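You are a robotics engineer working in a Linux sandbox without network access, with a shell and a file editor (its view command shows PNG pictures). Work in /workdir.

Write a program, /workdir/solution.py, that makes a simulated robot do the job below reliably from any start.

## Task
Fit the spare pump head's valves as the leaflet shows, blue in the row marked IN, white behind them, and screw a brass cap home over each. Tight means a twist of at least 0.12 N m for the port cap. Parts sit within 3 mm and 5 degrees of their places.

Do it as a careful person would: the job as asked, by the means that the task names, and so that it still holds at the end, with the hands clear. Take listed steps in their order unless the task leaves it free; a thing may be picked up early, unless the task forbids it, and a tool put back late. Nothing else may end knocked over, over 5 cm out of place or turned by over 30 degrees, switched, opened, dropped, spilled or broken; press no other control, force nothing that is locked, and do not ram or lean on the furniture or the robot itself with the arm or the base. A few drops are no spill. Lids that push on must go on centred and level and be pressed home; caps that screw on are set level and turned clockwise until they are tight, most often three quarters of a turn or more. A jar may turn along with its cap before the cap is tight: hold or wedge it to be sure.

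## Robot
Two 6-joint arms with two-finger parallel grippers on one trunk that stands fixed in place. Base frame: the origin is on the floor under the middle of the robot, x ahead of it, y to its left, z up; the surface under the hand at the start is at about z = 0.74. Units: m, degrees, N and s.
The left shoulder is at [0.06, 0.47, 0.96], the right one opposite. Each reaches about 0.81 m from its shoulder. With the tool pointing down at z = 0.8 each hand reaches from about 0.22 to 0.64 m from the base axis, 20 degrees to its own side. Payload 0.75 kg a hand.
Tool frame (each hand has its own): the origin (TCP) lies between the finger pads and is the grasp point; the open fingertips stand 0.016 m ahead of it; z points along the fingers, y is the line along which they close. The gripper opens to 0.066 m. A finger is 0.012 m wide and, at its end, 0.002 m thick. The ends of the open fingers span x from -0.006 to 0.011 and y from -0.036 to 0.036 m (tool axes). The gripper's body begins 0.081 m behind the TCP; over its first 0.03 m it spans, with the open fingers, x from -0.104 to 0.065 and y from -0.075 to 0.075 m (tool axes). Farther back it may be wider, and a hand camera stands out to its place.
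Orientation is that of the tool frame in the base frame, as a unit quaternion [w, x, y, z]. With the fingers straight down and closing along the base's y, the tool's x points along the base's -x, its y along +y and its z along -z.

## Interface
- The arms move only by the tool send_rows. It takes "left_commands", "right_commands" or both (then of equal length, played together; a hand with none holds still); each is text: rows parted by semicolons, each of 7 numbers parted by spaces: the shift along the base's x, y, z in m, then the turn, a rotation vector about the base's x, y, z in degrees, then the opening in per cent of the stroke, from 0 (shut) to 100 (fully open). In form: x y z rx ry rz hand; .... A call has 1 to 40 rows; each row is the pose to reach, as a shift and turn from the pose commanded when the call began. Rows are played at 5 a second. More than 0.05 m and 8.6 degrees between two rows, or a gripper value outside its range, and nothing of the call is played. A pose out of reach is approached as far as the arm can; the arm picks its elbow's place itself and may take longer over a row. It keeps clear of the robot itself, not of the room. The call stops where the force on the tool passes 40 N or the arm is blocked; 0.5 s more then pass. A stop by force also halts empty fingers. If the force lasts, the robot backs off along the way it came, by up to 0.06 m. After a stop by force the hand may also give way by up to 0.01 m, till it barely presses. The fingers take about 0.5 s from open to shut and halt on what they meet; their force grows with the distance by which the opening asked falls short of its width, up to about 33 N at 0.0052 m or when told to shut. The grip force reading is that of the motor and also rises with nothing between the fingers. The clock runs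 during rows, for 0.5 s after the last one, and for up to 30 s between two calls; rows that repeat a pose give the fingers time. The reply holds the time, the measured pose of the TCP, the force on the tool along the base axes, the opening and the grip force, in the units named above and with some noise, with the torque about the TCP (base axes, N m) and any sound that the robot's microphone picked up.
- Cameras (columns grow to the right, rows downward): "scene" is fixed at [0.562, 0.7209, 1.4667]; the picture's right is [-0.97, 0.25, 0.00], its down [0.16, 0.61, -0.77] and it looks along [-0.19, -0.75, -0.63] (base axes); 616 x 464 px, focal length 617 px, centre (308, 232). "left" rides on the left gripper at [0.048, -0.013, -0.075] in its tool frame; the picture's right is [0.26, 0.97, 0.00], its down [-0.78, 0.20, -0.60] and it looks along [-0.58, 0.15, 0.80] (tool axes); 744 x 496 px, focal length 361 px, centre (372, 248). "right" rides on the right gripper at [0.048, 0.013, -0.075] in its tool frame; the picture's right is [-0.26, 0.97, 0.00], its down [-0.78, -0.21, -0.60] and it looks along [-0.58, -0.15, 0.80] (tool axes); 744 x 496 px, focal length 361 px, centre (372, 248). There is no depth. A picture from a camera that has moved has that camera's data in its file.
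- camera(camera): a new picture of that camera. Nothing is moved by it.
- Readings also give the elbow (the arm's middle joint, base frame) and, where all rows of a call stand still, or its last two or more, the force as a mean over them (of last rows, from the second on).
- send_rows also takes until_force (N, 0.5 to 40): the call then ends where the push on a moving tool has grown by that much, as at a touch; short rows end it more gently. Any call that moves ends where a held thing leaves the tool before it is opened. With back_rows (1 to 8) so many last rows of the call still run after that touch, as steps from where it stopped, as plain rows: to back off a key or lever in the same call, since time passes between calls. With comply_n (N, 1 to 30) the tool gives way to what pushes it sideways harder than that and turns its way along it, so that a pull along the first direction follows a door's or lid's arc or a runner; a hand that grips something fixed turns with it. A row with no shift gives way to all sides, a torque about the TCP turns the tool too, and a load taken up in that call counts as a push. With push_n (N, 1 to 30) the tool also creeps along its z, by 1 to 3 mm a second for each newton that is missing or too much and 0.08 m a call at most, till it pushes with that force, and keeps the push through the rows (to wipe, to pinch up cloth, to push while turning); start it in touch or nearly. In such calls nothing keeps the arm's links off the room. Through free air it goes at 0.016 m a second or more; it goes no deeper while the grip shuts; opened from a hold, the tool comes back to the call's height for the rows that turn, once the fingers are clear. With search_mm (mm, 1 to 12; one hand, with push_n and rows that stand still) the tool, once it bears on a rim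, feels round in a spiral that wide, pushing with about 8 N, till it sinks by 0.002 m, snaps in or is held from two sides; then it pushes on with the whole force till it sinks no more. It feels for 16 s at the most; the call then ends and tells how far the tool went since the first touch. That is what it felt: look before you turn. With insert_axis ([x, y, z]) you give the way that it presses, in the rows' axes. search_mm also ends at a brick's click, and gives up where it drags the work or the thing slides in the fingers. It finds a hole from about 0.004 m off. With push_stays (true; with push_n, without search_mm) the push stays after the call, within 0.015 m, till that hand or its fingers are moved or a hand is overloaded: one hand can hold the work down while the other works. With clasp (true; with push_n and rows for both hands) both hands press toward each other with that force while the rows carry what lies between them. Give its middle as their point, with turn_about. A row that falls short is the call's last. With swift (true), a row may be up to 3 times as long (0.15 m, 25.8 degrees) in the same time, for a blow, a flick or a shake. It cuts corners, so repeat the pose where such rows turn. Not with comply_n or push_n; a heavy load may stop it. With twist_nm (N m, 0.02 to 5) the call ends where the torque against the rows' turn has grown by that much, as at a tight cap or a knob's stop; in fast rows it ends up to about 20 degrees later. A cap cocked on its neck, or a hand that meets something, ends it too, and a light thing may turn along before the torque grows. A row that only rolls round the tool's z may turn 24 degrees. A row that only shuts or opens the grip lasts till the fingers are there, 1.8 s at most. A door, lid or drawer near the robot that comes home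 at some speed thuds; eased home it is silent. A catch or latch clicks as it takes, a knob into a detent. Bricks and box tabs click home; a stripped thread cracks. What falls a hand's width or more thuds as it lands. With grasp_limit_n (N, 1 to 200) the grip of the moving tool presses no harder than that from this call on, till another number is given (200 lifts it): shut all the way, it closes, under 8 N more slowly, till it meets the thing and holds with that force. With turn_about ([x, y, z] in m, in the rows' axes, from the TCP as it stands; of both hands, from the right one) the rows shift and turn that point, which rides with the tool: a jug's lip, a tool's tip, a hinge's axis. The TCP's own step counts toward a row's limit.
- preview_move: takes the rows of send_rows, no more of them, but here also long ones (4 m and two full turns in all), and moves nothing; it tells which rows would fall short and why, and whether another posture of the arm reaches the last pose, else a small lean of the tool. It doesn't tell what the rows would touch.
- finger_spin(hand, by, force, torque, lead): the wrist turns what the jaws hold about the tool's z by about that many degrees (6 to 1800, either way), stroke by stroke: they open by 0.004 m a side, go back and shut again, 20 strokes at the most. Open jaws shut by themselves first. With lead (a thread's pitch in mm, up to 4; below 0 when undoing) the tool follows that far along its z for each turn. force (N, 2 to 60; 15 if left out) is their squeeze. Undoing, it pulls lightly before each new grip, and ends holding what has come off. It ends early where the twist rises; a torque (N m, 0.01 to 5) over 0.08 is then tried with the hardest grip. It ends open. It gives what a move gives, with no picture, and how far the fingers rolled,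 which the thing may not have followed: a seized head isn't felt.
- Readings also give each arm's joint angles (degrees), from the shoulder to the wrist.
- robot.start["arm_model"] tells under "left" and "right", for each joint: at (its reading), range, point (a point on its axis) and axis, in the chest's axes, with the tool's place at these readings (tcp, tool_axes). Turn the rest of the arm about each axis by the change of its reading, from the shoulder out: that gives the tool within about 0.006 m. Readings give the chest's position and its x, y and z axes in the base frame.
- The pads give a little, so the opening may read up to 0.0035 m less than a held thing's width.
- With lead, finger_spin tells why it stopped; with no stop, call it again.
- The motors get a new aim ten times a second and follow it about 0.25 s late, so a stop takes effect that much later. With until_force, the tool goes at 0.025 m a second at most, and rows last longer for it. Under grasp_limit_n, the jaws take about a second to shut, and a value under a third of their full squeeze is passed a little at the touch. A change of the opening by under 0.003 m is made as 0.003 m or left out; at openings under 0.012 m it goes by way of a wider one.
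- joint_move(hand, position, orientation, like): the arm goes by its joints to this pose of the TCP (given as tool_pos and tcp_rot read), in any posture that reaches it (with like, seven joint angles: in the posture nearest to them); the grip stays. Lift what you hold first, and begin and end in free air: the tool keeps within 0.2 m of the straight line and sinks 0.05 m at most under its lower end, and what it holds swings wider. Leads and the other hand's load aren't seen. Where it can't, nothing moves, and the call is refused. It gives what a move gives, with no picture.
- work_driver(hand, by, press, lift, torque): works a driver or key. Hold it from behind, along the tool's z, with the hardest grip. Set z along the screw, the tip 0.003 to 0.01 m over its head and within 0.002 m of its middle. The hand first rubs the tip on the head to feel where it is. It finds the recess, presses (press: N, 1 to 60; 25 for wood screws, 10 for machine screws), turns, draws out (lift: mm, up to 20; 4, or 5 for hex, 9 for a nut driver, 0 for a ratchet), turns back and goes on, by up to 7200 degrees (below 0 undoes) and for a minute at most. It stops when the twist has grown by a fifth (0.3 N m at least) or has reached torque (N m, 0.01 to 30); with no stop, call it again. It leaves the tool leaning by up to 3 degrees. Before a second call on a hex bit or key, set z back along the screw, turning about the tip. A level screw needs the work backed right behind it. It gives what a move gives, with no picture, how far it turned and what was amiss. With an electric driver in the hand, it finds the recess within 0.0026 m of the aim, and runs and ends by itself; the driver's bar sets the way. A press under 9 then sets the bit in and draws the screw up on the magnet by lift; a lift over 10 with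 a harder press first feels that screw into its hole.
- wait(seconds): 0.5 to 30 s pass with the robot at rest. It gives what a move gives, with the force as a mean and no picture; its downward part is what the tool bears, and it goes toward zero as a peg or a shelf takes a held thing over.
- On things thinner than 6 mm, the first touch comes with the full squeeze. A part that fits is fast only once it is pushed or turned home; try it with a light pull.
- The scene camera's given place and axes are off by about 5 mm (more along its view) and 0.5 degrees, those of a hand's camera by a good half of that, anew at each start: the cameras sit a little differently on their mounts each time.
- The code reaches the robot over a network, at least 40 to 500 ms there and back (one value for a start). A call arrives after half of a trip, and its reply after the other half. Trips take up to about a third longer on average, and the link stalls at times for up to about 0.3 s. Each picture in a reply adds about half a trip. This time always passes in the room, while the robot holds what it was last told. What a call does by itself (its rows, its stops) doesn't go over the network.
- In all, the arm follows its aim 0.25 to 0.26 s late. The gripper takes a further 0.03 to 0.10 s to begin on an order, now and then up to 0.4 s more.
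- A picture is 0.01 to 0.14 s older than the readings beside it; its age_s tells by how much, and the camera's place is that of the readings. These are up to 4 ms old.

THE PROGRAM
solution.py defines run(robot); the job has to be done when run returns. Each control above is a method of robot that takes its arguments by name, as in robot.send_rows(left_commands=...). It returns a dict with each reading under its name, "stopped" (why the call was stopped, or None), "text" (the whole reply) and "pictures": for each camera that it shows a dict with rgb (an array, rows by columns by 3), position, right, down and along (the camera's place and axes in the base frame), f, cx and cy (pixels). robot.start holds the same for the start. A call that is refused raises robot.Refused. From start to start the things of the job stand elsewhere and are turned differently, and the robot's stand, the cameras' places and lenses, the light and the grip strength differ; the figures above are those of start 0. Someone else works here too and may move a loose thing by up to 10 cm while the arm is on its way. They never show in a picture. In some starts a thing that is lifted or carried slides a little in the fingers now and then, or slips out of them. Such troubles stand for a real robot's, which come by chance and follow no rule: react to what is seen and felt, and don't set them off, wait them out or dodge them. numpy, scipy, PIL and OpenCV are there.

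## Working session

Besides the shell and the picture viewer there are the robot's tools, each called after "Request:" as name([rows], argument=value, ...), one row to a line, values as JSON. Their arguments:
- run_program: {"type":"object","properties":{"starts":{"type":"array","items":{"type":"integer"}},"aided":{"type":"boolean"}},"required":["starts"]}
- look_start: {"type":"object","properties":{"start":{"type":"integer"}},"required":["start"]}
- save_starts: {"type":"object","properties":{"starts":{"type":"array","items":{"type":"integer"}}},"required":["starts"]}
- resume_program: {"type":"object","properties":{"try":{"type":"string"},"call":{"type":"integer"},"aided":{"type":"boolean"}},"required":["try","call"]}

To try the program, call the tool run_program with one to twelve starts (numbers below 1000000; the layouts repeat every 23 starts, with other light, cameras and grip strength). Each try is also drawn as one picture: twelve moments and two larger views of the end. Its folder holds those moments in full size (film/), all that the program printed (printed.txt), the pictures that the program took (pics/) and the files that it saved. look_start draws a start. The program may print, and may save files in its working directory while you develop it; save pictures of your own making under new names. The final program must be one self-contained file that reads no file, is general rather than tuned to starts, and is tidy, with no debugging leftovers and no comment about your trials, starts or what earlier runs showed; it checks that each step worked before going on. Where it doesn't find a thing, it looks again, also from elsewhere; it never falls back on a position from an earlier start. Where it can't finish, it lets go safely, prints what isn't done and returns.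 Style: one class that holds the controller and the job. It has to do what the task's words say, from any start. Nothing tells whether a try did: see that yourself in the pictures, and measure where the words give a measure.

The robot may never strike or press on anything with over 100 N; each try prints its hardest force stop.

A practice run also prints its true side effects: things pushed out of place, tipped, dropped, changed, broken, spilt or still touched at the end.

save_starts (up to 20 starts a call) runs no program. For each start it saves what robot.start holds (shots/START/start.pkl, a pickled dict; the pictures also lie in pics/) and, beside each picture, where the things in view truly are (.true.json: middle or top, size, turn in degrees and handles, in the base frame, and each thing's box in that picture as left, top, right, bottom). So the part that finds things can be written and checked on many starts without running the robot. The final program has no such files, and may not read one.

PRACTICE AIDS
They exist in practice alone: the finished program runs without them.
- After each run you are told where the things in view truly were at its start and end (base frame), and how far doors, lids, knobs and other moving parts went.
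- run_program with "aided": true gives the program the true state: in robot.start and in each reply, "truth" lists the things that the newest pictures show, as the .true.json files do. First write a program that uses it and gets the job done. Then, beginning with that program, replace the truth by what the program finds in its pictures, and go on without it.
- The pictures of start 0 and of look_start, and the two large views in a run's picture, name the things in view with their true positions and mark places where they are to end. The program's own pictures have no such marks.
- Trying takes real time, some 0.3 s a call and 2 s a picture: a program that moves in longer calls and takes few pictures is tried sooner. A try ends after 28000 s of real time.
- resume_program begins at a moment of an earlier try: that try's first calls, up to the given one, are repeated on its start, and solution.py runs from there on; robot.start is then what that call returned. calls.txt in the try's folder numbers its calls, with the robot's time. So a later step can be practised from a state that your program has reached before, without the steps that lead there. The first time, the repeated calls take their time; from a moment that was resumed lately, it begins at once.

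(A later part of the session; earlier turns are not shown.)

Request:
run_program(starts=[116,117,118,119,120,121,122,123,124,125,126,127])

```text
start 116: the program ran to its end; ended at 1097 s after 552 calls; force stops 0; side effects: none; picture: runs/038_start116/film.png
truly, at the start (base frame, m): inlet valve middle [0.664, 0.16, 0.753], turned -46.0 degrees; inlet valve middle [0.617, 0.125, 0.753], turned -95.0 degrees; inlet valve middle [0.679, 0.119, 0.753], turned -102.0 degrees; outlet valve middle [0.361, -0.021, 0.753], turned -139.0 degrees; outlet valve middle [0.385, -0.068, 0.753], turned -4.0 degrees; outlet valve middle [0.399, -0.121, 0.753], turned -75.0 degrees; port cap middle [0.376, 0.217, 0.751], turned 36.0 degrees; port cap middle [0.511, 0.193, 0.751], turned -150.0 degrees; port cap middle [0.429, 0.151, 0.751], turned -114.0 degrees; port cap middle [0.392, 0.072, 0.751], turned -138.0 degrees; port cap middle [0.317, 0.072, 0.751], turned -30.0 degrees; port cap middle [0.351, 0.123, 0.751], turned -168.0 degrees; nozzle kit box middle [0.612, 0.23, 0.75], turned -42.0 degrees; brown mailer right inner wall middle [0.63, 0.34, 0.741], turned to -0.0 degrees (shut 90.0, open 0.0); leaflet middle [0.704, -0.107, 0.873], turned -144.0 degrees; tap lever middle [0.465, -0.489, 1.02], turned to -0.0 degrees (shut 0.0, open 90.0)
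truly, at the end (base frame, m): port cap middle [0.555, 0.039, 0.784], turned -13.0 degrees; port cap middle [0.452, 0.006, 0.784], turned -143.0 degrees; port cap middle [0.521, 0.005, 0.784], turned -124.0 degrees; port cap middle [0.486, 0.04, 0.784], turned -111.0 degrees; port cap middle [0.52, 0.074, 0.784], turned -15.0 degrees; port cap middle [0.487, -0.029, 0.784], turned -88.0 degrees; tap lever middle [0.465, -0.489, 1.02], turned to -0.0 degrees (shut 0.0, open 90.0)
truly, parts that move: brown mailer right inner wall turns from 90 (shut) to 0 (open) degrees: -0 at the start, -0 to -0 on the way, -0 at the end; tap lever turns from 0 (shut) to 90 (open) degrees: -0 at the start, -0 to -0 on the way, -0 at the end; brown mailer right wall top turns from 90 (shut) to 0 (open) degrees: -0 at the start, -0 to -0 on the way, -0 at the end; brown mailer right lid wing turns from 90 (shut) to 0 (open) degrees: 0 at the start, 0 to 0 on the way, 0 at the end; brown mailer right back ear turns from 90 (shut) to 0 (open) degrees: 0 at the start, 0 to 0 on the way, 0 at the end; brown mailer right front ear turns from 90 (shut) to 0 (open) degrees: -0 at the start, -0 to -0 on the way, -0 at the end; brown mailer right outer wall turns from 90 (shut) to 0 (open) degrees: -0 at the start, -0 to -0 on the way, -0 at the end
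All six valves are fitted and all six caps are tight.

start 117: the program ran to its end; ended at 1261 s after 544 calls; force stops 0; side effects: none; picture: runs/038_start117/film.png
truly, at the start (base frame, m): inlet valve middle [0.578, 0.18, 0.753], turned 4.0 degrees; inlet valve middle [0.611, 0.146, 0.753], turned 8.0 degrees; inlet valve middle [0.656, 0.118, 0.753], turned -67.0 degrees; outlet valve middle [0.324, -0.034, 0.753], turned -53.0 degrees; outlet valve middle [0.385, -0.095, 0.753], turned -105.0 degrees; outlet valve middle [0.442, -0.104, 0.753], turned -91.0 degrees; port cap middle [0.4, 0.172, 0.751], turned -118.0 degrees; port cap middle [0.525, 0.214, 0.751], turned -159.0 degrees; port cap middle [0.478, 0.148, 0.751], turned -135.0 degrees; port cap middle [0.398, 0.087, 0.751], turned -108.0 degrees; port cap middle [0.335, 0.056, 0.751], turned 107.0 degrees; port cap middle [0.257, 0.073, 0.751], turned 134.0 degrees; nozzle kit box middle [0.612, 0.23, 0.75], turned -42.0 degrees
truly, at the end (base frame, m): port cap middle [0.52, 0.074, 0.784], turned -137.0 degrees; port cap middle [0.452, 0.006, 0.784], turned -145.0 degrees; port cap middle [0.555, 0.039, 0.784], turned -70.0 degrees; port cap middle [0.486, 0.04, 0.784], turned -85.0 degrees; port cap middle [0.487, -0.029, 0.784], turned 136.0 degrees; port cap middle [0.521, 0.005, 0.784], turned -128.0 degrees; tap lever middle [0.465, -0.489, 1.02], turned to -0.0 degrees (shut 0.0, open 90.0)
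truly, parts that move: tap lever turns from 0 (shut) to 90 (open) degrees: -0 at the start, -0 to -0 on the way, -0 at the end; brown mailer right inner wall turns from 90 (shut) to 0 (open) degrees: -0 at the start, -0 to -0 on the way, -0 at the end; brown mailer right wall top turns from 90 (shut) to 0 (open) degrees: -0 at the start, -0 to -0 on the way, -0 at the end; brown mailer right back ear turns from 90 (shut) to 0 (open) degrees: 0 at the start, 0 to 0 on the way, 0 at the end; brown mailer right lid wing turns from 90 (shut) to 0 (open) degrees: 0 at the start, 0 to 0 on the way, 0 at the end; brown mailer right outer wall turns from 90 (shut) to 0 (open) degrees: -0 at the start, -0 to -0 on the way, -0 at the end
All six valves are fitted and all six caps are tight.

start 118: the program ran to its end; ended at 1203 s after 536 calls; force stops 0; side effects: none; picture: runs/038_start118/film.png
truly, at the start (base frame, m): inlet valve middle [0.476, 0.141, 0.753], turned 35.0 degrees; inlet valve middle [0.627, 0.116, 0.753], turned -119.0 degrees; inlet valve middle [0.66, 0.156, 0.753], turned -111.0 degrees; outlet valve middle [0.353, -0.058, 0.753], turned -119.0 degrees; outlet valve middle [0.395, -0.097, 0.753], turned -88.0 degrees; outlet valve middle [0.554, -0.123, 0.753], turned -81.0 degrees; port cap middle [0.394, 0.189, 0.751], turned -109.0 degrees; port cap middle [0.501, 0.212, 0.751], turned -157.0 degrees; port cap middle [0.416, 0.131, 0.751], turned 132.0 degrees; port cap middle [0.368, 0.109, 0.751], turned -136.0 degrees; port cap middle [0.313, 0.071, 0.751], turned -117.0 degrees; port cap middle [0.313, -0.012, 0.751], turned -120.0 degrees; nozzle kit box middle [0.612, 0.23, 0.75], turned -42.0 degrees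; brown mailer right inner wall middle [0.63, 0.34, 0.741], turned to -0.0 degrees (shut 90.0, open 0.0); brown mailer right wall top middle [0.654, 0.364, 0.741], turned to -0.0 degrees (shut 90.0, open 0.0); brown mailer right outer wall middle [0.679, 0.389, 0.741], turned to -0.0 degrees (shut 90.0, open 0.0)
truly, at the end (base frame, m): port cap middle [0.487, -0.029, 0.784], turned -150.0 degrees; port cap middle [0.452, 0.006, 0.784], turned -147.0 degrees; port cap middle [0.521, 0.005, 0.784], turned 120.0 degrees; port cap middle [0.52, 0.074, 0.784], turned -133.0 degrees; port cap middle [0.555, 0.039, 0.784], turned -10.0 degrees; port cap middle [0.486, 0.04, 0.784], turned -50.0 degrees; tap lever middle [0.465, -0.489, 1.02], turned to -0.0 degrees (shut 0.0, open 90.0)
truly, parts that move: brown mailer right inner wall turns from 90 (shut) to 0 (open) degrees: -0 at the start, -0 to -0 on the way, -0 at the end; brown mailer right wall top turns from 90 (shut) to 0 (open) degrees: -0 at the start, -0 to -0 on the way, -0 at the end; brown mailer right outer wall turns from 90 (shut) to 0 (open) degrees: -0 at the start, -0 to -0 on the way, -0 at the end; brown mailer right back ear turns from 90 (shut) to 0 (open) degrees: 0 at the start, 0 to 0 on the way, 0 at the end; brown mailer right lid wing turns from 90 (shut) to 0 (open) degrees: 0 at the start, 0 to 0 on the way, 0 at the end; tap lever turns from 0 (shut) to 90 (open) degrees: -0 at the start, -0 to -0 on the way, -0 at the end
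Setback: a white valve has moved.
All six valves are fitted and all six caps are tight.

start 119: the program ran to its end; ended at 1132 s after 517 calls; force stops 0; side effects: none; picture: runs/038_start119/film.png
truly, at the start (base frame, m): inlet valve middle [0.406, 0.248, 0.753], turned -151.0 degrees; inlet valve middle [0.517, 0.245, 0.753], turned -119.0 degrees; inlet valve middle [0.531, 0.194, 0.753], turned -89.0 degrees; outlet valve middle [0.3, 0.03, 0.753], turned -167.0 degrees; outlet valve middle [0.341, -0.007, 0.753], turned -111.0 degrees; outlet valve middle [0.369, -0.038, 0.753], turned -61.0 degrees; port cap middle [0.47, 0.288, 0.751], turned -140.0 degrees; port cap middle [0.342, 0.226, 0.751], turned -50.0 degrees; port cap middle [0.412, 0.173, 0.751], turned -147.0 degrees; port cap middle [0.328, 0.155, 0.751], turned -164.0 degrees; port cap middle [0.3, 0.101, 0.751], turned -135.0 degrees; port cap middle [0.236, 0.044, 0.751], turned -122.0 degrees; brown mailer right inner wall middle [0.595, 0.376, 0.741], turned to -0.0 degrees (shut 90.0, open 0.0); brown mailer right front ear middle [0.595, 0.491, 0.741], turned to -0.0 degrees (shut 90.0, open 0.0); leaflet middle [0.662, -0.043, 0.873], turned -136.0 degrees; brown mailer right wall top middle [0.619, 0.4, 0.741], turned to -0.0 degrees (shut 90.0, open 0.0)
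truly, at the end (base frame, m): port cap middle [0.486, 0.04, 0.784], turned -50.0 degrees; port cap middle [0.416, 0.042, 0.784], turned -40.0 degrees; port cap middle [0.45, 0.076, 0.784], turned -104.0 degrees; port cap middle [0.484, 0.11, 0.784], turned -79.0 degrees; port cap middle [0.452, 0.006, 0.784], turned -144.0 degrees; port cap middle [0.52, 0.074, 0.784], turned 35.0 degrees; tap lever middle [0.429, -0.454, 1.02], turned to -0.0 degrees (shut 0.0, open 90.0); nozzle kit box middle [0.576, 0.265, 0.75], turned -42.0 degrees
truly, parts that move: brown mailer right inner wall turns from 90 (shut) to 0 (open) degrees: -0 at the start, -0 to -0 on the way, -0 at the end; brown mailer right front ear turns from 90 (shut) to 0 (open) degrees: -0 at the start, -0 to -0 on the way, -0 at the end; brown mailer right wall top turns from 90 (shut) to 0 (open) degrees: -0 at the start, -0 to -0 on the way, -0 at the end; tap lever turns from 0 (shut) to 90 (open) degrees: -0 at the start, -0 to -0 on the way, -0 at the end
All six valves are fitted and all six caps are tight.

start 120: the program ran to its end; ended at 1115 s after 520 calls; force stops 0; side effects: none; picture: runs/038_start120/film.png
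truly, at the start (base frame, m): inlet valve middle [0.53, 0.221, 0.753], turned -130.0 degrees; inlet valve middle [0.567, 0.144, 0.753], turned -117.0 degrees; inlet valve middle [0.645, 0.099, 0.753], turned -111.0 degrees; outlet valve middle [0.363, -0.044, 0.753], turned -147.0 degrees; outlet valve middle [0.403, -0.098, 0.753], turned -108.0 degrees; outlet valve middle [0.459, -0.14, 0.753], turned -76.0 degrees; port cap middle [0.461, 0.247, 0.751], turned -148.0 degrees; port cap middle [0.454, 0.183, 0.751], turned -141.0 degrees; port cap middle [0.432, 0.128, 0.751], turned -138.0 degrees; port cap middle [0.38, 0.11, 0.751], turned -121.0 degrees; port cap middle [0.319, 0.071, 0.751], turned -136.0 degrees; port cap middle [0.283, 0.022, 0.751], turned 150.0 degrees; leaflet middle [0.69, -0.114, 0.873], turned -130.0 degrees; brown mailer right inner wall middle [0.63, 0.341, 0.741], turned to -0.0 degrees (shut 90.0, open 0.0); nozzle kit box middle [0.612, 0.23, 0.75], turned -42.0 degrees; brown mailer right front ear middle [0.63, 0.456, 0.741], turned to -0.0 degrees (shut 90.0, open 0.0)
truly, at the end (base frame, m): port cap middle [0.487, -0.029, 0.784], turned -86.0 degrees; port cap middle [0.521, 0.005, 0.784], turned -60.0 degrees; port cap middle [0.486, 0.04, 0.784], turned -110.0 degrees; port cap middle [0.555, 0.039, 0.784], turned -132.0 degrees; port cap middle [0.52, 0.074, 0.784], turned -78.0 degrees; port cap middle [0.452, 0.007, 0.784], turned -113.0 degrees
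truly, parts that move: brown mailer right inner wall turns from 90 (shut) to 0 (open) degrees: -0 at the start, -0 to -0 on the way, -0 at the end; brown mailer right front ear turns from 90 (shut) to 0 (open) degrees: -0 at the start, -0 to -0 on the way, -0 at the end; brown mailer right wall top turns from 90 (shut) to 0 (open) degrees: -0 at the start, -0 to -0 on the way, -0 at the end; brown mailer right lid wing turns from 90 (shut) to 0 (open) degrees: 0 at the start, 0 to 0 on the way, 0 at the end; brown mailer right outer wall turns from 90 (shut) to 0 (open) degrees: -0 at the start, -0 to -0 on the way, -0 at the end; brown mailer right back ear turns from 90 (shut) to 0 (open) degrees: 0 at the start, 0 to 0 on the way, 0 at the end; tap lever turns from 0 (shut) to 90 (open) degrees: -0 at the start, -0 to -0 on the way, -0 at the end
All six valves are fitted and all six caps are tight.

start 121: the program ran to its end; ended at 1125 s after 529 calls; force stops 0; side effects: none; picture: runs/038_start121/film.png
truly, at the start (base frame, m): inlet valve middle [0.565, 0.165, 0.753], turned 41.0 degrees; inlet valve middle [0.637, 0.13, 0.753], turned -138.0 degrees; inlet valve middle [0.664, 0.087, 0.753], turned -91.0 degrees; outlet valve middle [0.36, -0.043, 0.753], turned -147.0 degrees; outlet valve middle [0.4, -0.086, 0.753], turned -120.0 degrees; outlet valve middle [0.447, -0.127, 0.753], turned -61.0 degrees; port cap middle [0.414, 0.25, 0.751], turned -102.0 degrees; port cap middle [0.488, 0.203, 0.751], turned -160.0 degrees; port cap middle [0.448, 0.153, 0.751], turned -153.0 degrees; port cap middle [0.363, 0.119, 0.751], turned -116.0 degrees; port cap middle [0.315, 0.062, 0.751], turned -127.0 degrees; port cap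 middle [0.327, -0.01, 0.751], turned -125.0 degrees; nozzle kit box middle [0.612, 0.23, 0.75], turned -42.0 degrees; leaflet middle [0.695, -0.114, 0.873], turned -140.0 degrees; brown mailer right inner wall middle [0.63, 0.34, 0.741], turned to -0.0 degrees (shut 90.0, open 0.0); brown mailer right wall top middle [0.654, 0.364, 0.741], turned to -0.0 degrees (shut 90.0, open 0.0)
truly, at the end (base frame, m): port cap middle [0.555, 0.039, 0.784], turned -134.0 degrees; port cap middle [0.521, 0.005, 0.784], turned 154.0 degrees; port cap middle [0.52, 0.074, 0.784], turned -136.0 degrees; port cap middle [0.487, -0.029, 0.784], turned -31.0 degrees; port cap middle [0.452, 0.006, 0.784], turned -83.0 degrees; port cap middle [0.486, 0.04, 0.784], turned -52.0 degrees
truly, parts that move: brown mailer right inner wall turns from 90 (shut) to 0 (open) degrees: -0 at the start, -0 to -0 on the way, -0 at the end; brown mailer right wall top turns from 90 (shut) to 0 (open) degrees: -0 at the start, -0 to -0 on the way, -0 at the end; brown mailer right outer wall turns from 90 (shut) to 0 (open) degrees: -0 at the start, -0 to -0 on the way, -0 at the end; brown mailer right back ear turns from 90 (shut) to 0 (open) degrees: 0 at the start, 0 to 0 on the way, 0 at the end; brown mailer right lid wing turns from 90 (shut) to 0 (open) degrees: 0 at the start, 0 to 0 on the way, 0 at the end; brown mailer right front ear turns from 90 (shut) to 0 (open) degrees: -0 at the start, -0 to -0 on the way, -0 at the end
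All six valves are fitted and all six caps are tight.

start 122: the program ran to its end; ended at 1132 s after 544 calls; force stops 0; side effects: none; picture: runs/038_start122/film.png
truly, at the start (base frame, m): inlet valve middle [0.47, 0.171, 0.753], turned -135.0 degrees; inlet valve middle [0.592, 0.144, 0.753], turned -142.0 degrees; inlet valve middle [0.626, 0.115, 0.753], turned -84.0 degrees; outlet valve middle [0.345, -0.014, 0.753], turned -115.0 degrees; outlet valve middle [0.559, -0.081, 0.753], turned -101.0 degrees; outlet valve middle [0.485, -0.153, 0.753], turned -105.0 degrees; port cap middle [0.441, 0.233, 0.751], turned -172.0 degrees; port cap middle [0.515, 0.203, 0.751], turned -133.0 degrees; port cap middle [0.438, 0.131, 0.751], turned 137.0 degrees; port cap middle [0.391, 0.102, 0.751], turned -133.0 degrees; port cap middle [0.334, 0.054, 0.751], turned -99.0 degrees; port cap middle [0.289, 0.019, 0.751], turned -116.0 degrees; nozzle kit box middle [0.612, 0.23, 0.75], turned -42.0 degrees; brown mailer right inner wall middle [0.63, 0.34, 0.741], turned to -0.0 degrees (shut 90.0, open 0.0)
truly, at the end (base frame, m): port cap middle [0.452, 0.006, 0.784], turned 156.0 degrees; port cap middle [0.521, 0.005, 0.784], turned 180.0 degrees; port cap middle [0.52, 0.074, 0.784], turned 163.0 degrees; port cap middle [0.486, 0.04, 0.784], turned -50.0 degrees; port cap middle [0.487, -0.029, 0.784], turned -26.0 degrees; port cap middle [0.555, 0.039, 0.784], turned -13.0 degrees; tap lever middle [0.465, -0.489, 1.02], turned to -0.0 degrees (shut 0.0, open 90.0)
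truly, parts that move: brown mailer right inner wall turns from 90 (shut) to 0 (open) degrees: -0 at the start, -0 to -0 on the way, -0 at the end; brown mailer right wall top turns from 90 (shut) to 0 (open) degrees: -0 at the start, -0 to -0 on the way, -0 at the end; brown mailer right outer wall turns from 90 (shut) to 0 (open) degrees: -0 at the start, -0 to -0 on the way, -0 at the end; brown mailer right back ear turns from 90 (shut) to 0 (open) degrees: 0 at the start, 0 to 0 on the way, 0 at the end; brown mailer right lid wing turns from 90 (shut) to 0 (open) degrees: 0 at the start, 0 to 0 on the way, 0 at the end; tap lever turns from 0 (shut) to 90 (open) degrees: -0 at the start, -0 to -0 on the way, -0 at the end
Setback: the left arm was stopped: stopped in row 4 (left hand): the held thing left the tool; the commanded pose is now the measured one.
All six valves are fitted and all six caps are tight.

start 123: the program ran to its end; ended at 1049 s after 540 calls; force stops 0; side effects: none; picture: runs/038_start123/film.png
truly, at the start (base frame, m): inlet valve middle [0.474, 0.268, 0.753], turned -150.0 degrees; inlet valve middle [0.579, 0.221, 0.753], turned -117.0 degrees; inlet valve middle [0.587, 0.152, 0.753], turned -110.0 degrees; outlet valve middle [0.309, 0.03, 0.753], turned 117.0 degrees; outlet valve middle [0.338, -0.009, 0.753], turned -122.0 degrees; outlet valve middle [0.385, -0.052, 0.753], turned -101.0 degrees; port cap middle [0.394, 0.319, 0.751], turned -134.0 degrees; port cap middle [0.297, 0.218, 0.751], turned -142.0 degrees; port cap middle [0.422, 0.231, 0.751], turned -147.0 degrees; port cap middle [0.326, 0.168, 0.751], turned 115.0 degrees; port cap middle [0.262, 0.118, 0.751], turned -138.0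 degrees; port cap middle [0.232, 0.051, 0.751], turned -131.0 degrees; leaflet middle [0.631, -0.035, 0.873], turned -135.0 degrees; nozzle kit box middle [0.541, 0.301, 0.75], turned -42.0 degrees; brown mailer right inner wall middle [0.559, 0.411, 0.741], turned to -0.0 degrees (shut 90.0, open 0.0); brown mailer right wall top middle [0.583, 0.435, 0.741], turned to -0.0 degrees (shut 90.0, open 0.0)
truly, at the end (base frame, m): port cap middle [0.449, 0.145, 0.784], turned 166.0 degrees; port cap middle [0.484, 0.11, 0.784], turned 164.0 degrees; port cap middle [0.415, 0.111, 0.784], turned -46.0 degrees; port cap middle [0.45, 0.076, 0.784], turned 134.0 degrees; port cap middle [0.381, 0.077, 0.784], turned 20.0 degrees; port cap middle [0.416, 0.042, 0.784], turned 20.0 degrees; tap lever middle [0.394, -0.418, 1.02], turned to -0.0 degrees (shut 0.0, open 90.0); nozzle kit box middle [0.541, 0.301, 0.75], turned -42.0 degrees; brown mailer right inner wall middle [0.559, 0.411, 0.741], turned to -0.0 degrees (shut 90.0, open 0.0); brown mailer right wall top middle [0.583, 0.435, 0.741], turned to -0.0 degrees (shut 90.0, open 0.0)
truly, parts that move: brown mailer right inner wall turns from 90 (shut) to 0 (open) degrees: -0 at the start, -0 to -0 on the way, -0 at the end; brown mailer right wall top turns from 90 (shut) to 0 (open) degrees: -0 at the start, -0 to -0 on the way, -0 at the end; brown mailer right lid wing turns from 90 (shut) to 0 (open) degrees: 0 at the start, 0 to 0 on the way, 0 at the end; brown mailer right back ear turns from 90 (shut) to 0 (open) degrees: 0 at the start, 0 to 0 on the way, 0 at the end; brown mailer right outer wall turns from 90 (shut) to 0 (open) degrees: -0 at the start, -0 to -0 on the way, -0 at the end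; tap lever turns from 0 (shut) to 90 (open) degrees: -0 at the start, -0 to -0 on the way, -0 at the end
All six valves are fitted and all six caps are tight.

start 124: the program ran to its end; ended at 1390 s after 511 calls; force stops 1, the hardest at 40 N; side effects: none; picture: runs/038_start124/film.png
truly, at the start (base frame, m): inlet valve middle [0.382, 0.232, 0.753], turned 68.0 degrees; inlet valve middle [0.522, 0.305, 0.753], turned -88.0 degrees; inlet valve middle [0.631, 0.2, 0.753], turned -76.0 degrees; outlet valve middle [0.324, 0.043, 0.753], turned 0.0 degrees; outlet valve middle [0.353, -0.002, 0.753], turned -114.0 degrees; outlet valve middle [0.404, -0.027, 0.753], turned -65.0 degrees; port cap middle [0.381, 0.3, 0.751], turned -129.0 degrees; port cap middle [0.48, 0.328, 0.751], turned -143.0 degrees; port cap middle [0.415, 0.265, 0.751], turned -126.0 degrees; port cap middle [0.337, 0.203, 0.751], turned -158.0 degrees; port cap middle [0.281, 0.166, 0.751], turned -131.0 degrees; port cap middle [0.315, 0.122, 0.751], turned -108.0 degrees; nozzle kit box middle [0.576, 0.336, 0.75], turned -42.0 degrees; brown mailer right inner wall middle [0.595, 0.446, 0.741], turned to -0.0 degrees (shut 90.0, open 0.0); leaflet middle [0.66, -0.013, 0.873], turned -140.0 degrees; brown mailer right wall top middle [0.619, 0.47, 0.741], turned to -0.0 degrees (shut 90.0, open 0.0)
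truly, at the end (base frame, m): port cap middle [0.52, 0.145, 0.784], turned -76.0 degrees; port cap middle [0.452, 0.077, 0.784], turned -160.0 degrees; port cap middle [0.45, 0.146, 0.784], turned -131.0 degrees; port cap middle [0.486, 0.111, 0.784], turned -44.0 degrees; port cap middle [0.416, 0.112, 0.784], turned 20.0 degrees; port cap middle [0.484, 0.18, 0.784], turned -19.0 degrees; tap lever middle [0.429, -0.383, 1.02], turned to -0.0 degrees (shut 0.0, open 90.0); nozzle kit box middle [0.576, 0.336, 0.75], turned -42.0 degrees
truly, parts that move: brown mailer right inner wall turns from 90 (shut) to 0 (open) degrees: -0 at the start, -0 to -0 on the way, -0 at the end; brown mailer right wall top turns from 90 (shut) to 0 (open) degrees: -0 at the start, -0 to -0 on the way, -0 at the end; brown mailer right outer wall turns from 90 (shut) to 0 (open) degrees: -0 at the start, -0 to -0 on the way, -0 at the end; brown mailer right lid wing turns from 90 (shut) to 0 (open) degrees: 0 at the start, 0 to 0 on the way, 0 at the end; tap lever turns from 0 (shut) to 90 (open) degrees: -0 at the start, -0 to -0 on the way, -0 at the end
Setback: a cap has moved.
All six valves are fitted and all six caps are tight.

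start 125: the program ran to its end; ended at 1409 s after 587 calls; force stops 0; side effects: none; picture: runs/038_start125/film.png
truly, at the start (base frame, m): inlet valve middle [0.538, 0.22, 0.753], turned 70.0 degrees; inlet valve middle [0.574, 0.161, 0.753], turned -96.0 degrees; inlet valve middle [0.687, 0.122, 0.753], turned -97.0 degrees; outlet valve middle [0.351, -0.07, 0.753], turned -132.0 degrees; outlet valve middle [0.36, -0.027, 0.753], turned -132.0 degrees; outlet valve middle [0.483, -0.131, 0.753], turned -117.0 degrees; port cap middle [0.45, 0.227, 0.751], turned -126.0 degrees; port cap middle [0.354, 0.146, 0.751], turned -154.0 degrees; port cap middle [0.466, 0.171, 0.751], turned -137.0 degrees; port cap middle [0.406, 0.085, 0.751], turned -148.0 degrees; port cap middle [0.315, 0.096, 0.751], turned 147.0 degrees; port cap middle [0.288, 0.051, 0.751], turned -121.0 degrees; nozzle kit box middle [0.612, 0.23, 0.75], turned -42.0 degrees; brown mailer right inner wall middle [0.63, 0.34, 0.741], turned to -0.0 degrees (shut 90.0, open 0.0); brown mailer right wall top middle [0.654, 0.364, 0.741], turned to -0.0 degrees (shut 90.0, open 0.0); brown mailer right front ear middle [0.63, 0.455, 0.741], turned to -0.0 degrees (shut 90.0, open 0.0)
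truly, at the end (base frame, m): port cap middle [0.487, -0.029, 0.784], turned 151.0 degrees; port cap middle [0.555, 0.039, 0.784], turned -72.0 degrees; port cap middle [0.486, 0.04, 0.784], turned -111.0 degrees; port cap middle [0.521, 0.005, 0.784], turned -60.0 degrees; port cap middle [0.452, 0.006, 0.784], turned -146.0 degrees; port cap middle [0.52, 0.074, 0.784], turned 105.0 degrees; tap lever middle [0.465, -0.489, 1.02], turned to -0.0 degrees (shut 0.0, open 90.0)
truly, parts that move: brown mailer right inner wall turns from 90 (shut) to 0 (open) degrees: -0 at the start, -0 to -0 on the way, -0 at the end; brown mailer right wall top turns from 90 (shut) to 0 (open) degrees: -0 at the start, -0 to -0 on the way, -0 at the end; brown mailer right front ear turns from 90 (shut) to 0 (open) degrees: -0 at the start, -0 to -0 on the way, -0 at the end; tap lever turns from 0 (shut) to 90 (open) degrees: -0 at the start, -0 to -0 on the way, -0 at the end; brown mailer right back ear turns from 90 (shut) to 0 (open) degrees: 0 at the start, 0 to 0 on the way, 0 at the end; brown mailer right lid wing turns from 90 (shut) to 0 (open) degrees: 0 at the start, 0 to 0 on the way, 0 at the end; brown mailer right outer wall turns from 90 (shut) to 0 (open) degrees: -0 at the start, -0 to -0 on the way, -0 at the end
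Setback: the left arm was stopped: stopped in row 17 (left hand): the held thing left the tool; the commanded pose is now the measured one.
All six valves are fitted and all six caps are tight.

start 126: the program ran to its end; ended at 1221 s after 537 calls; force stops 0; side effects: none; picture: runs/038_start126/film.png
truly, at the start (base frame, m): inlet valve middle [0.487, 0.239, 0.753], turned -109.0 degrees; inlet valve middle [0.601, 0.164, 0.753], turned -138.0 degrees; inlet valve middle [0.623, 0.107, 0.753], turned -63.0 degrees; outlet valve middle [0.333, -0.031, 0.753], turned -144.0 degrees; outlet valve middle [0.377, -0.068, 0.753], turned 45.0 degrees; outlet valve middle [0.413, -0.109, 0.753], turned -89.0 degrees; port cap middle [0.413, 0.273, 0.751], turned 168.0 degrees; port cap middle [0.445, 0.199, 0.751], turned -132.0 degrees; port cap middle [0.382, 0.174, 0.751], turned -123.0 degrees; port cap middle [0.326, 0.149, 0.751], turned -125.0 degrees; port cap middle [0.302, 0.089, 0.751], turned -129.0 degrees; port cap middle [0.254, 0.175, 0.751], turned -111.0 degrees; leaflet middle [0.686, -0.082, 0.873], turned -128.0 degrees; nozzle kit box middle [0.576, 0.265, 0.75], turned -42.0 degrees; brown mailer right inner wall middle [0.595, 0.376, 0.741], turned to -0.0 degrees (shut 90.0, open 0.0); brown mailer right wall top middle [0.619, 0.4, 0.741], turned to -0.0 degrees (shut 90.0, open 0.0)
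truly, at the end (base frame, m): port cap middle [0.484, 0.11, 0.784], turned -135.0 degrees; port cap middle [0.452, 0.006, 0.784], turned -85.0 degrees; port cap middle [0.52, 0.074, 0.784], turned -136.0 degrees; port cap middle [0.486, 0.04, 0.784], turned -145.0 degrees; port cap middle [0.45, 0.076, 0.784], turned -46.0 degrees; port cap middle [0.416, 0.042, 0.784], turned 20.0 degrees; tap lever middle [0.429, -0.454, 1.02], turned to -0.0 degrees (shut 0.0, open 90.0); nozzle kit box middle [0.576, 0.265, 0.75], turned -42.0 degrees
truly, parts that move: brown mailer right inner wall turns from 90 (shut) to 0 (open) degrees: -0 at the start, -0 to -0 on the way, -0 at the end; brown mailer right wall top turns from 90 (shut) to 0 (open) degrees: -0 at the start, -0 to -0 on the way, -0 at the end; tap lever turns from 0 (shut) to 90 (open) degrees: -0 at the start, -0 to -0 on the way, -0 at the end; brown mailer right lid wing turns from 90 (shut) to 0 (open) degrees: 0 at the start, 0 to 0 on the way, 0 at the end; brown mailer right back ear turns from 90 (shut) to 0 (open) degrees: 0 at the start, 0 to 0 on the way, 0 at the end; brown mailer right outer wall turns from 90 (shut) to 0 (open) degrees: -0 at the start, -0 to -0 on the way, -0 at the end
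All six valves are fitted and all six caps are tight.

start 127: the program ran to its end; ended at 1188 s after 540 calls; force stops 0; side effects: none; picture: runs/038_start127/film.png
truly, at the start (base frame, m): inlet valve middle [0.589, 0.222, 0.753], turned -130.0 degrees; inlet valve middle [0.634, 0.194, 0.753], turned -110.0 degrees; inlet valve middle [0.682, 0.169, 0.753], turned -107.0 degrees; outlet valve middle [0.371, 0.013, 0.753], turned 53.0 degrees; outlet valve middle [0.381, -0.037, 0.753], turned -100.0 degrees; outlet valve middle [0.471, -0.058, 0.753], turned -120.0 degrees; port cap middle [0.528, 0.29, 0.751], turned -166.0 degrees; port cap middle [0.464, 0.265, 0.751], turned -110.0 degrees; port cap middle [0.444, 0.19, 0.751], turned 155.0 degrees; port cap middle [0.391, 0.222, 0.751], turned -119.0 degrees; port cap middle [0.355, 0.139, 0.751], turned -141.0 degrees; port cap middle [0.298, 0.19, 0.751], turned -126.0 degrees; nozzle kit box middle [0.612, 0.301, 0.75], turned -42.0 degrees; leaflet middle [0.716, -0.051, 0.873], turned -125.0 degrees; brown mailer right inner wall middle [0.63, 0.411, 0.741], turned to -0.0 degrees (shut 90.0, open 0.0); brown mailer right wall top middle [0.654, 0.435, 0.741], turned to -0.0 degrees (shut 90.0, open 0.0)
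truly, at the end (base frame, m): port cap middle [0.521, 0.076, 0.784], turned -111.0 degrees; port cap middle [0.555, 0.11, 0.784], turned -139.0 degrees; port cap middle [0.487, 0.042, 0.784], turned -113.0 degrees; port cap middle [0.52, 0.145, 0.784], turned -137.0 degrees; port cap middle [0.486, 0.111, 0.784], turned -48.0 degrees; port cap middle [0.452, 0.077, 0.784], turned 23.0 degrees; tap lever middle [0.465, -0.418, 1.02], turned to -0.0 degrees (shut 0.0, open 90.0); nozzle kit box middle [0.612, 0.301, 0.75], turned -42.0 degrees
truly, parts that move: brown mailer right inner wall turns from 90 (shut) to 0 (open) degrees: -0 at the start, -0 to -0 on the way, -0 at the end; brown mailer right wall top turns from 90 (shut) to 0 (open) degrees: -0 at the start, -0 to -0 on the way, -0 at the end; tap lever turns from 0 (shut) to 90 (open) degrees: -0 at the start, -0 to -0 on the way, -0 at the end; brown mailer right lid wing turns from 90 (shut) to 0 (open) degrees: 0 at the start, 0 to 0 on the way, 0 at the end
All six valves are fitted and all six caps are tight.
```

```bash
cd /workdir; cat dev/rows.py; python3 dev/rows.py 038; ls runs/038_start124 runs/038_start124/film | head -40
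```

```text
"""the check picture of each valve in each try of a run"""
import sys,glob,json; sys.path.insert(0,'/workdir/dev')
from main import *
rows=[]
for d in sorted(glob.glob(f'runs/{sys.argv[1]}_start*')):
    head=pickle_head=None; P=[]
    for f in sorted(glob.glob(d+'/pics/*.json')):
        if 'scene' in f: continue
        j=json.load(open(f)); side=1 if 'left' in f else -1; cam=np.eye(4); cam[:3]=np.array([j[k] for k in('right','down','along','position')]).T
        tool=cam@inv(np.diag([1,side,1,1])@MOUNT@np.diag([side,1,1,1])); P.append((f[:-4]+'png',apply(tool,TIP),tool[:3,2]))
    low=np.array([p for _,p,_ in P[len(P)//2:] if .775<p[2]<.81]); c=(np.percentile(low,3,0)+np.percentile(low,97,0))/2
    from mont import load
    import pickle; H=pickle.load(open('dev/heads.pkl','rb'))[int(d[-2:])%23]; H=np.array(H) if np.shape(H)==(4,4) else H['head']
    at=[bool(on_plate(apply(inv(H),p+z*(.785-p[2])/z[2]),-.015)) and p[2]<.87 for _,p,z in P]
    last=[i for i in range(5,len(P)-1) if at[i] and not at[i+1]][:7]; ims=[]
    for i in last:
        f,p,z=P[i]; q=apply(inv(H),p+z*(.785-p[2])/z[2]); port=np.linalg.norm(PORTS[:,:2]-q[:2],axis=1).argmin()
        im=cv2.resize(cv2.imread(f)[30:230,272:472],(96,96),interpolation=cv2.INTER_AREA); cv2.putText(im,f'{d[-2:]} p{port}',(2,92),0,.42,(0,255,255),1); ims.append(im)
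    rows.append(np.hstack(ims+[ims[0]*0]*(7-len(ims))))
h=len(rows)//2
cv2.imwrite('view/a.png',np.hstack([np.vstack(rows[:h]),np.vstack(rows[h:])]))
runs/038_start124:
calls.txt
film
film.png
pics
printed.txt
solution.py

runs/038_start124/film:
00_0s.png
01_45s.png
02_85s.png
03_145s.png
04_204s.png
05_325s.png
06_456s.png
07_672s.png
08_794s.png
09_983s.png
10_1153s.png
11_1390s.pngTraceback (most recent call last):
  File "/workdir/dev/rows.py", line 19, in <module>
    rows.append(np.hstack(ims+[ims[0]*0]*(7-len(ims))))
                               ~~~^^^
IndexError: list index out of range
```

```bash
cd /workdir; sed -i "s/\[int(d\[-2:\])%23\]/[int(d.split('start')[1])%23]/; s/f'{d\[-2:\]} p{port}'/f'{d[-3:]} p{port}'/" dev/rows.py; python3 dev/rows.py 038
```

```text
(no output)
```

View /workdir/view/a.png

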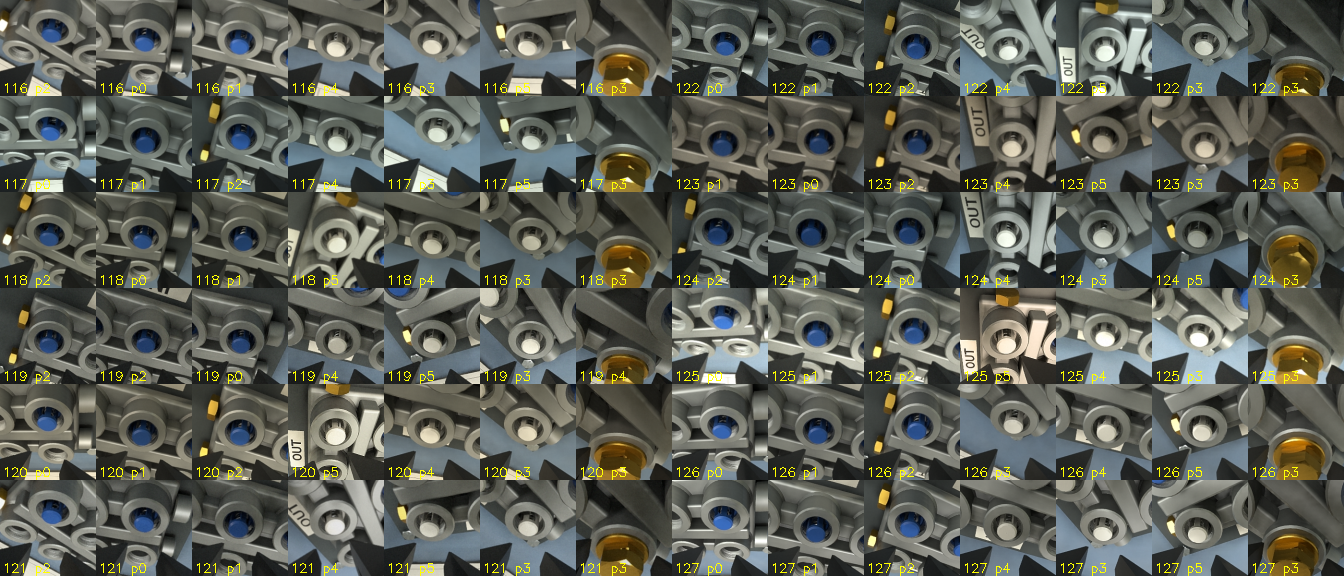

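```bash
cd /workdir; for s in 118 122 124 125; do echo == $s; cat runs/038_start$s/printed.txt | cut -c1-160; grep -n -i "stop\|left the tool" runs/038_start$s/calls.txt | grep -v -i "twist\|torque" | cut -c1-260 | head -8; done; head -12 runs/038_start124/calls.txt | cut -c1-200; ls runs/038_start124/pics | head -8; cmp solution.py runs/038_start124/solution.py && echo same
```

```text
== 118
Setback: a white valve has moved.
All six valves are fitted and all six caps are tight.
== 122
Setback: the left arm was stopped: stopped in row 4 (left hand): the held thing left the tool; the commanded pose is now the measured one.
All six valves are fitted and all six caps are tight.
== 124
Setback: a cap has moved.
All six valves are fitted and all six caps are tight.
== 125
Setback: the left arm was stopped: stopped in row 17 (left hand): the held thing left the tool; the commanded pose is now the measured one.
All six valves are fitted and all six caps are tight.
1 1.8 s send_rows
2 6.4 s send_rows
3 7.6 s camera
4 11.2 s send_rows
5 11.9 s camera
6 14.3 s send_rows
7 15.0 s camera
8 19.8 s send_rows
9 20.3 s camera
10 24.9 s send_rows
11 25.6 s camera
12 31.5 s send_rows
000_left.json
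000_left.png
000_right.json
000_right.png
000_scene.json
000_scene.png
004_scene.json
004_scene.png
same
```

View /workdir/runs/038_start124/film.png

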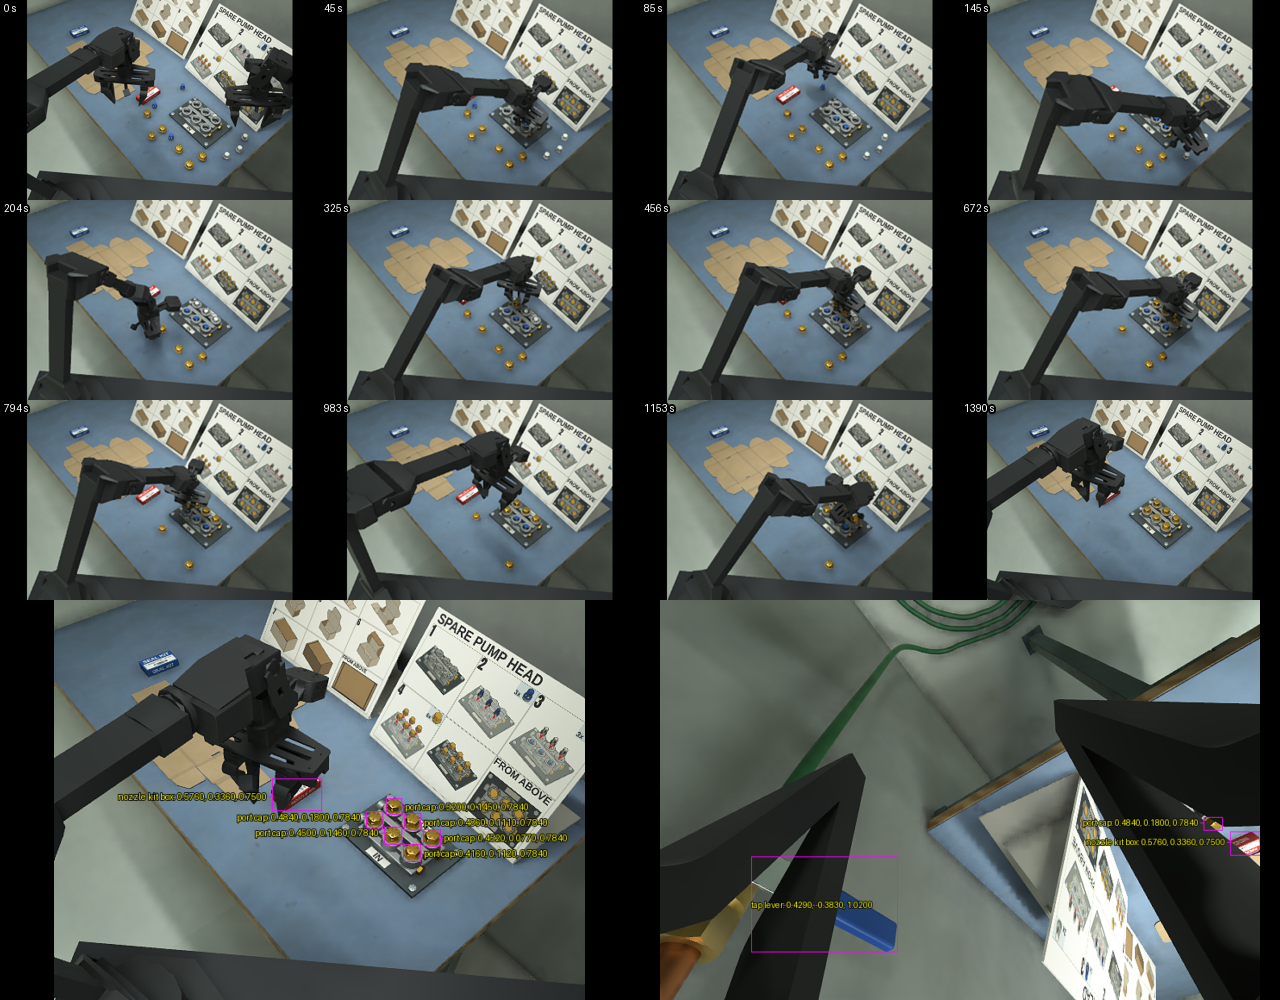

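View /workdir/runs/038_start125/film.png

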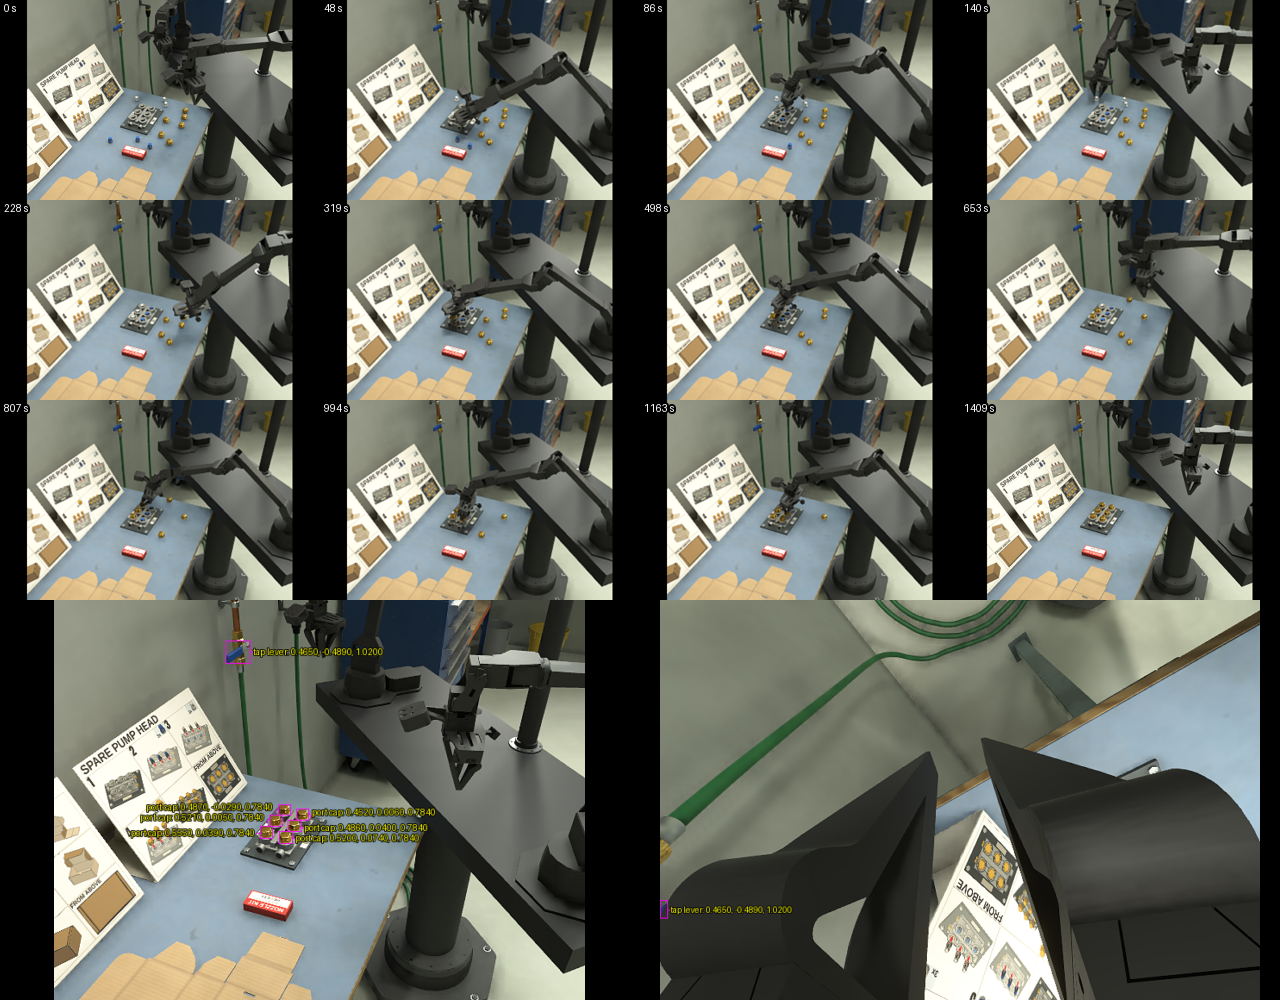

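View /workdir/runs/038_start122/film.png

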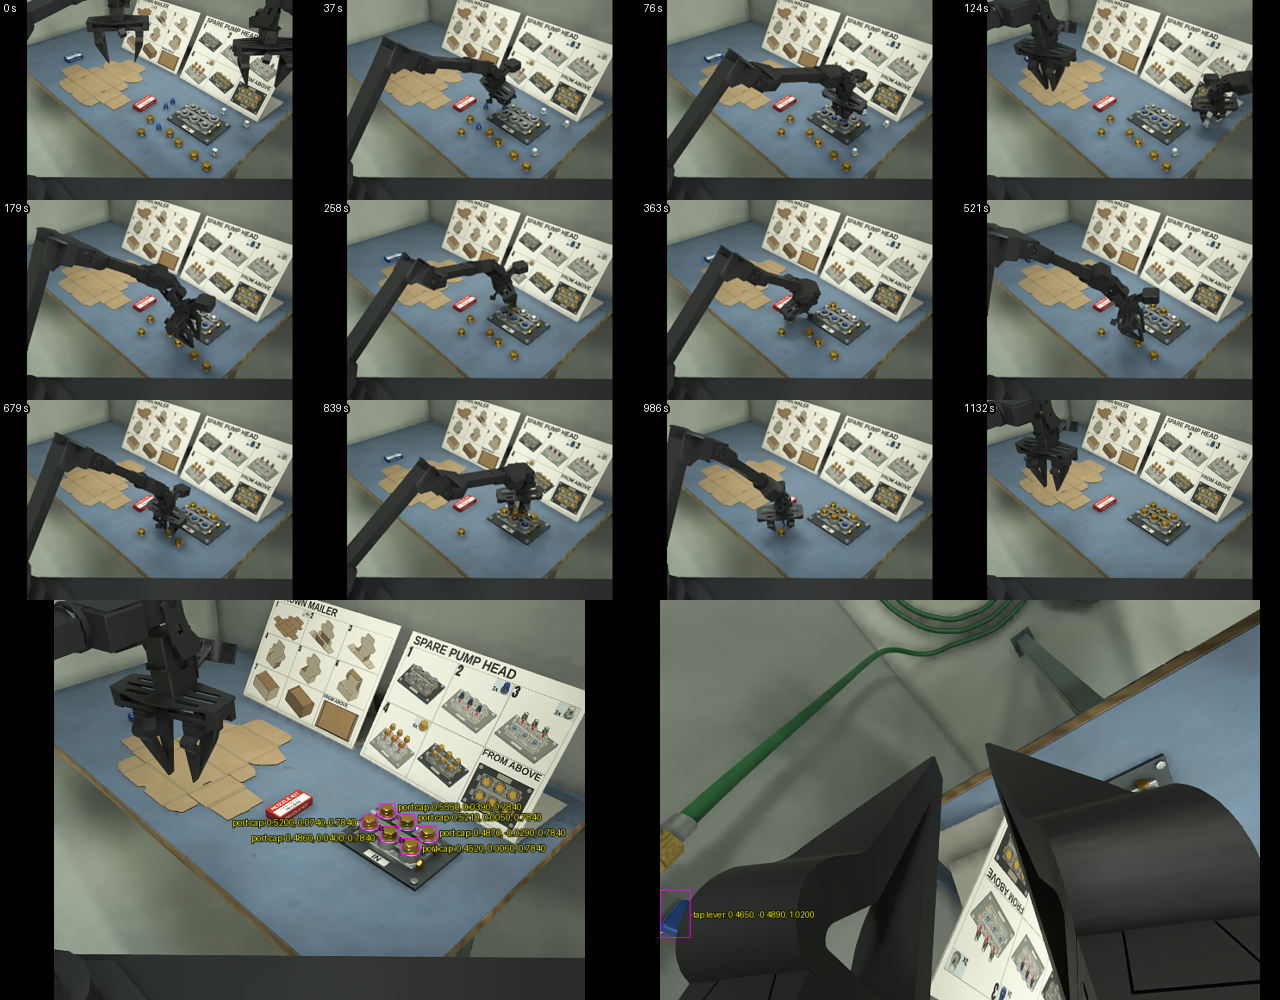

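```bash
cd /workdir; sed -n 58,413p solution.py | grep -n '"""\|^def \|^class ' | cut -c1-150; grep -n -i "print(\|^class \|^import\|^from\|open(\|trial\|start [0-9]" solution.py; cmp solution.py dev/good_038.py && echo final-in-place
```

```text
2:def make_view(picture):
11:def project(view, points):
15:def sample(image, uv):
20:def masked_mean(image, mask):
24:def circle(radius, z, count=40, centre=(0, 0)):
25:    """Edge samples as rows of point and tangent, anticlockwise from above."""
31:def segment(a, b, count):
37:def polygon(corners, count):
41:def facing(edges, eye):
42:    """How far the eye lies outside each sample of an anticlockwise, level outline."""
46:def behind(edges, eye, centre, radius, low, high):
47:    """Which samples an upright cylinder hides from the eye."""
57:def rectangle(x, y0, y1, z):
61:def head_outline(eye, capped=()):
62:    """The pump head's edges that an eye at this place of the head's frame can see."""
76:def near_side(eye, radius, z, count):
81:def flanks(eye, radius, low, high, count):
82:    """The two upright lines that bound a cylinder as the eye sees it."""
88:def hexagon(eye):
89:    """The crown of a cap's hexagon and those of its corners that face the eye."""
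98:def cap_outline(eye):
99:    """An upright cap's visible edges in its own frame: origin under the stub, x through a corner of the hexagon."""
105:def valve_outline(eye):
106:    """An upright valve's visible edges in its own frame: origin under the base."""
114:def cylinders(eye, body):
115:    """The edges of stacked cylinders, each given by its radius and its two ends in millimetres."""
122:def unhidden(edges, eye, body):
128:def fallen_cap_outline(eye):
129:    """A cap's edges as seen from any side."""
133:def fallen_valve_outline(eye):
134:    """A valve's edges as seen from any side."""
138:def reframed(outline, pose):
139:    """An outline in the frame in which its thing has this pose."""
146:def surface(body, pose):
147:    """Points round the ends of each of a body's cylinders."""
152:def silhouette(view, body, pose):
153:    """The pixels that show a part's own colour; a valve's foot has another."""
161:def close_up(view, point, half, cell):
162:    """The part of a view round a point of the head's frame, scaled so that a pixel is one cell wide there."""
171:def in_picture(view, edges, pose):
172:    """Points (camera frame), pixels and picture normals of the samples that the view shows."""
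183:def edge_peaks(view, uv, normal, reach):
184:    """Offsets along the normals at which the picture has an edge, with strengths from 0 to 1."""
196:def fit_outline(view, outline, guess, spread, start=None, blurs=(2.5, 2, 1.5, 1, 0.8, 0.8)):
197:    """Refine a thing's pose in the camera frame on the picture's edges.
200:    """
224:def oriented_edges(grey, blur=1.0):
225:    """Twelve maps of edge strength, one for each direction of the normal."""
238:def direction_bin(normal):
242:def find_head(view, camera, table):
243:    """Search a whole picture for the six rims. Returns the best fit and its pose in the camera's parent frame."""
267:def search_outline(view, outline, guess, spread, reach, tries=3):
268:    """Like fit_outline, but first slides the outline over the picture by up to reach pixels."""
285:def finger_outline(width):
286:    """Silhouette edges of both fingers in the tool's frame."""
293:def hide_fingers(view, mount, width):
294:    """Mark the part of a hand camera's picture that the fingers cover."""
303:def in_port(outline, base, lean=0):
304:    """The outline of a part whose base lies at this height in a port, less what the port's wall hides."""
314:def colours_at(view, points):
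315:    """Logarithmic colours at a grid of points in the head's frame, and which of them the picture shows."""
322:def level_grid(xs, ys, z):
327:def label_vote(view):
328:    """Positive where the labels say that the row nearer to the robot is IN, which is the shorter word."""
344:def leaflet_foot(view):
345:    """The clearest straight edge from bench to paper behind the head, as strength, normal and distance."""
7:import itertools
8:from collections import namedtuple
9:from types import SimpleNamespace
11:import cv2
12:import numpy as np
13:from scipy import ndimage, optimize
450:class Setback(Exception):
671:class PumpHeadJob:
1620:            print(f"Setback: {trouble}.")
1633:            print("Not done:", ", ".join(left + [f"{6 - len(self.tight)} x cap to tighten."]))
1635:            print("All six valves are fitted and all six caps are tight.")
final-in-place
```

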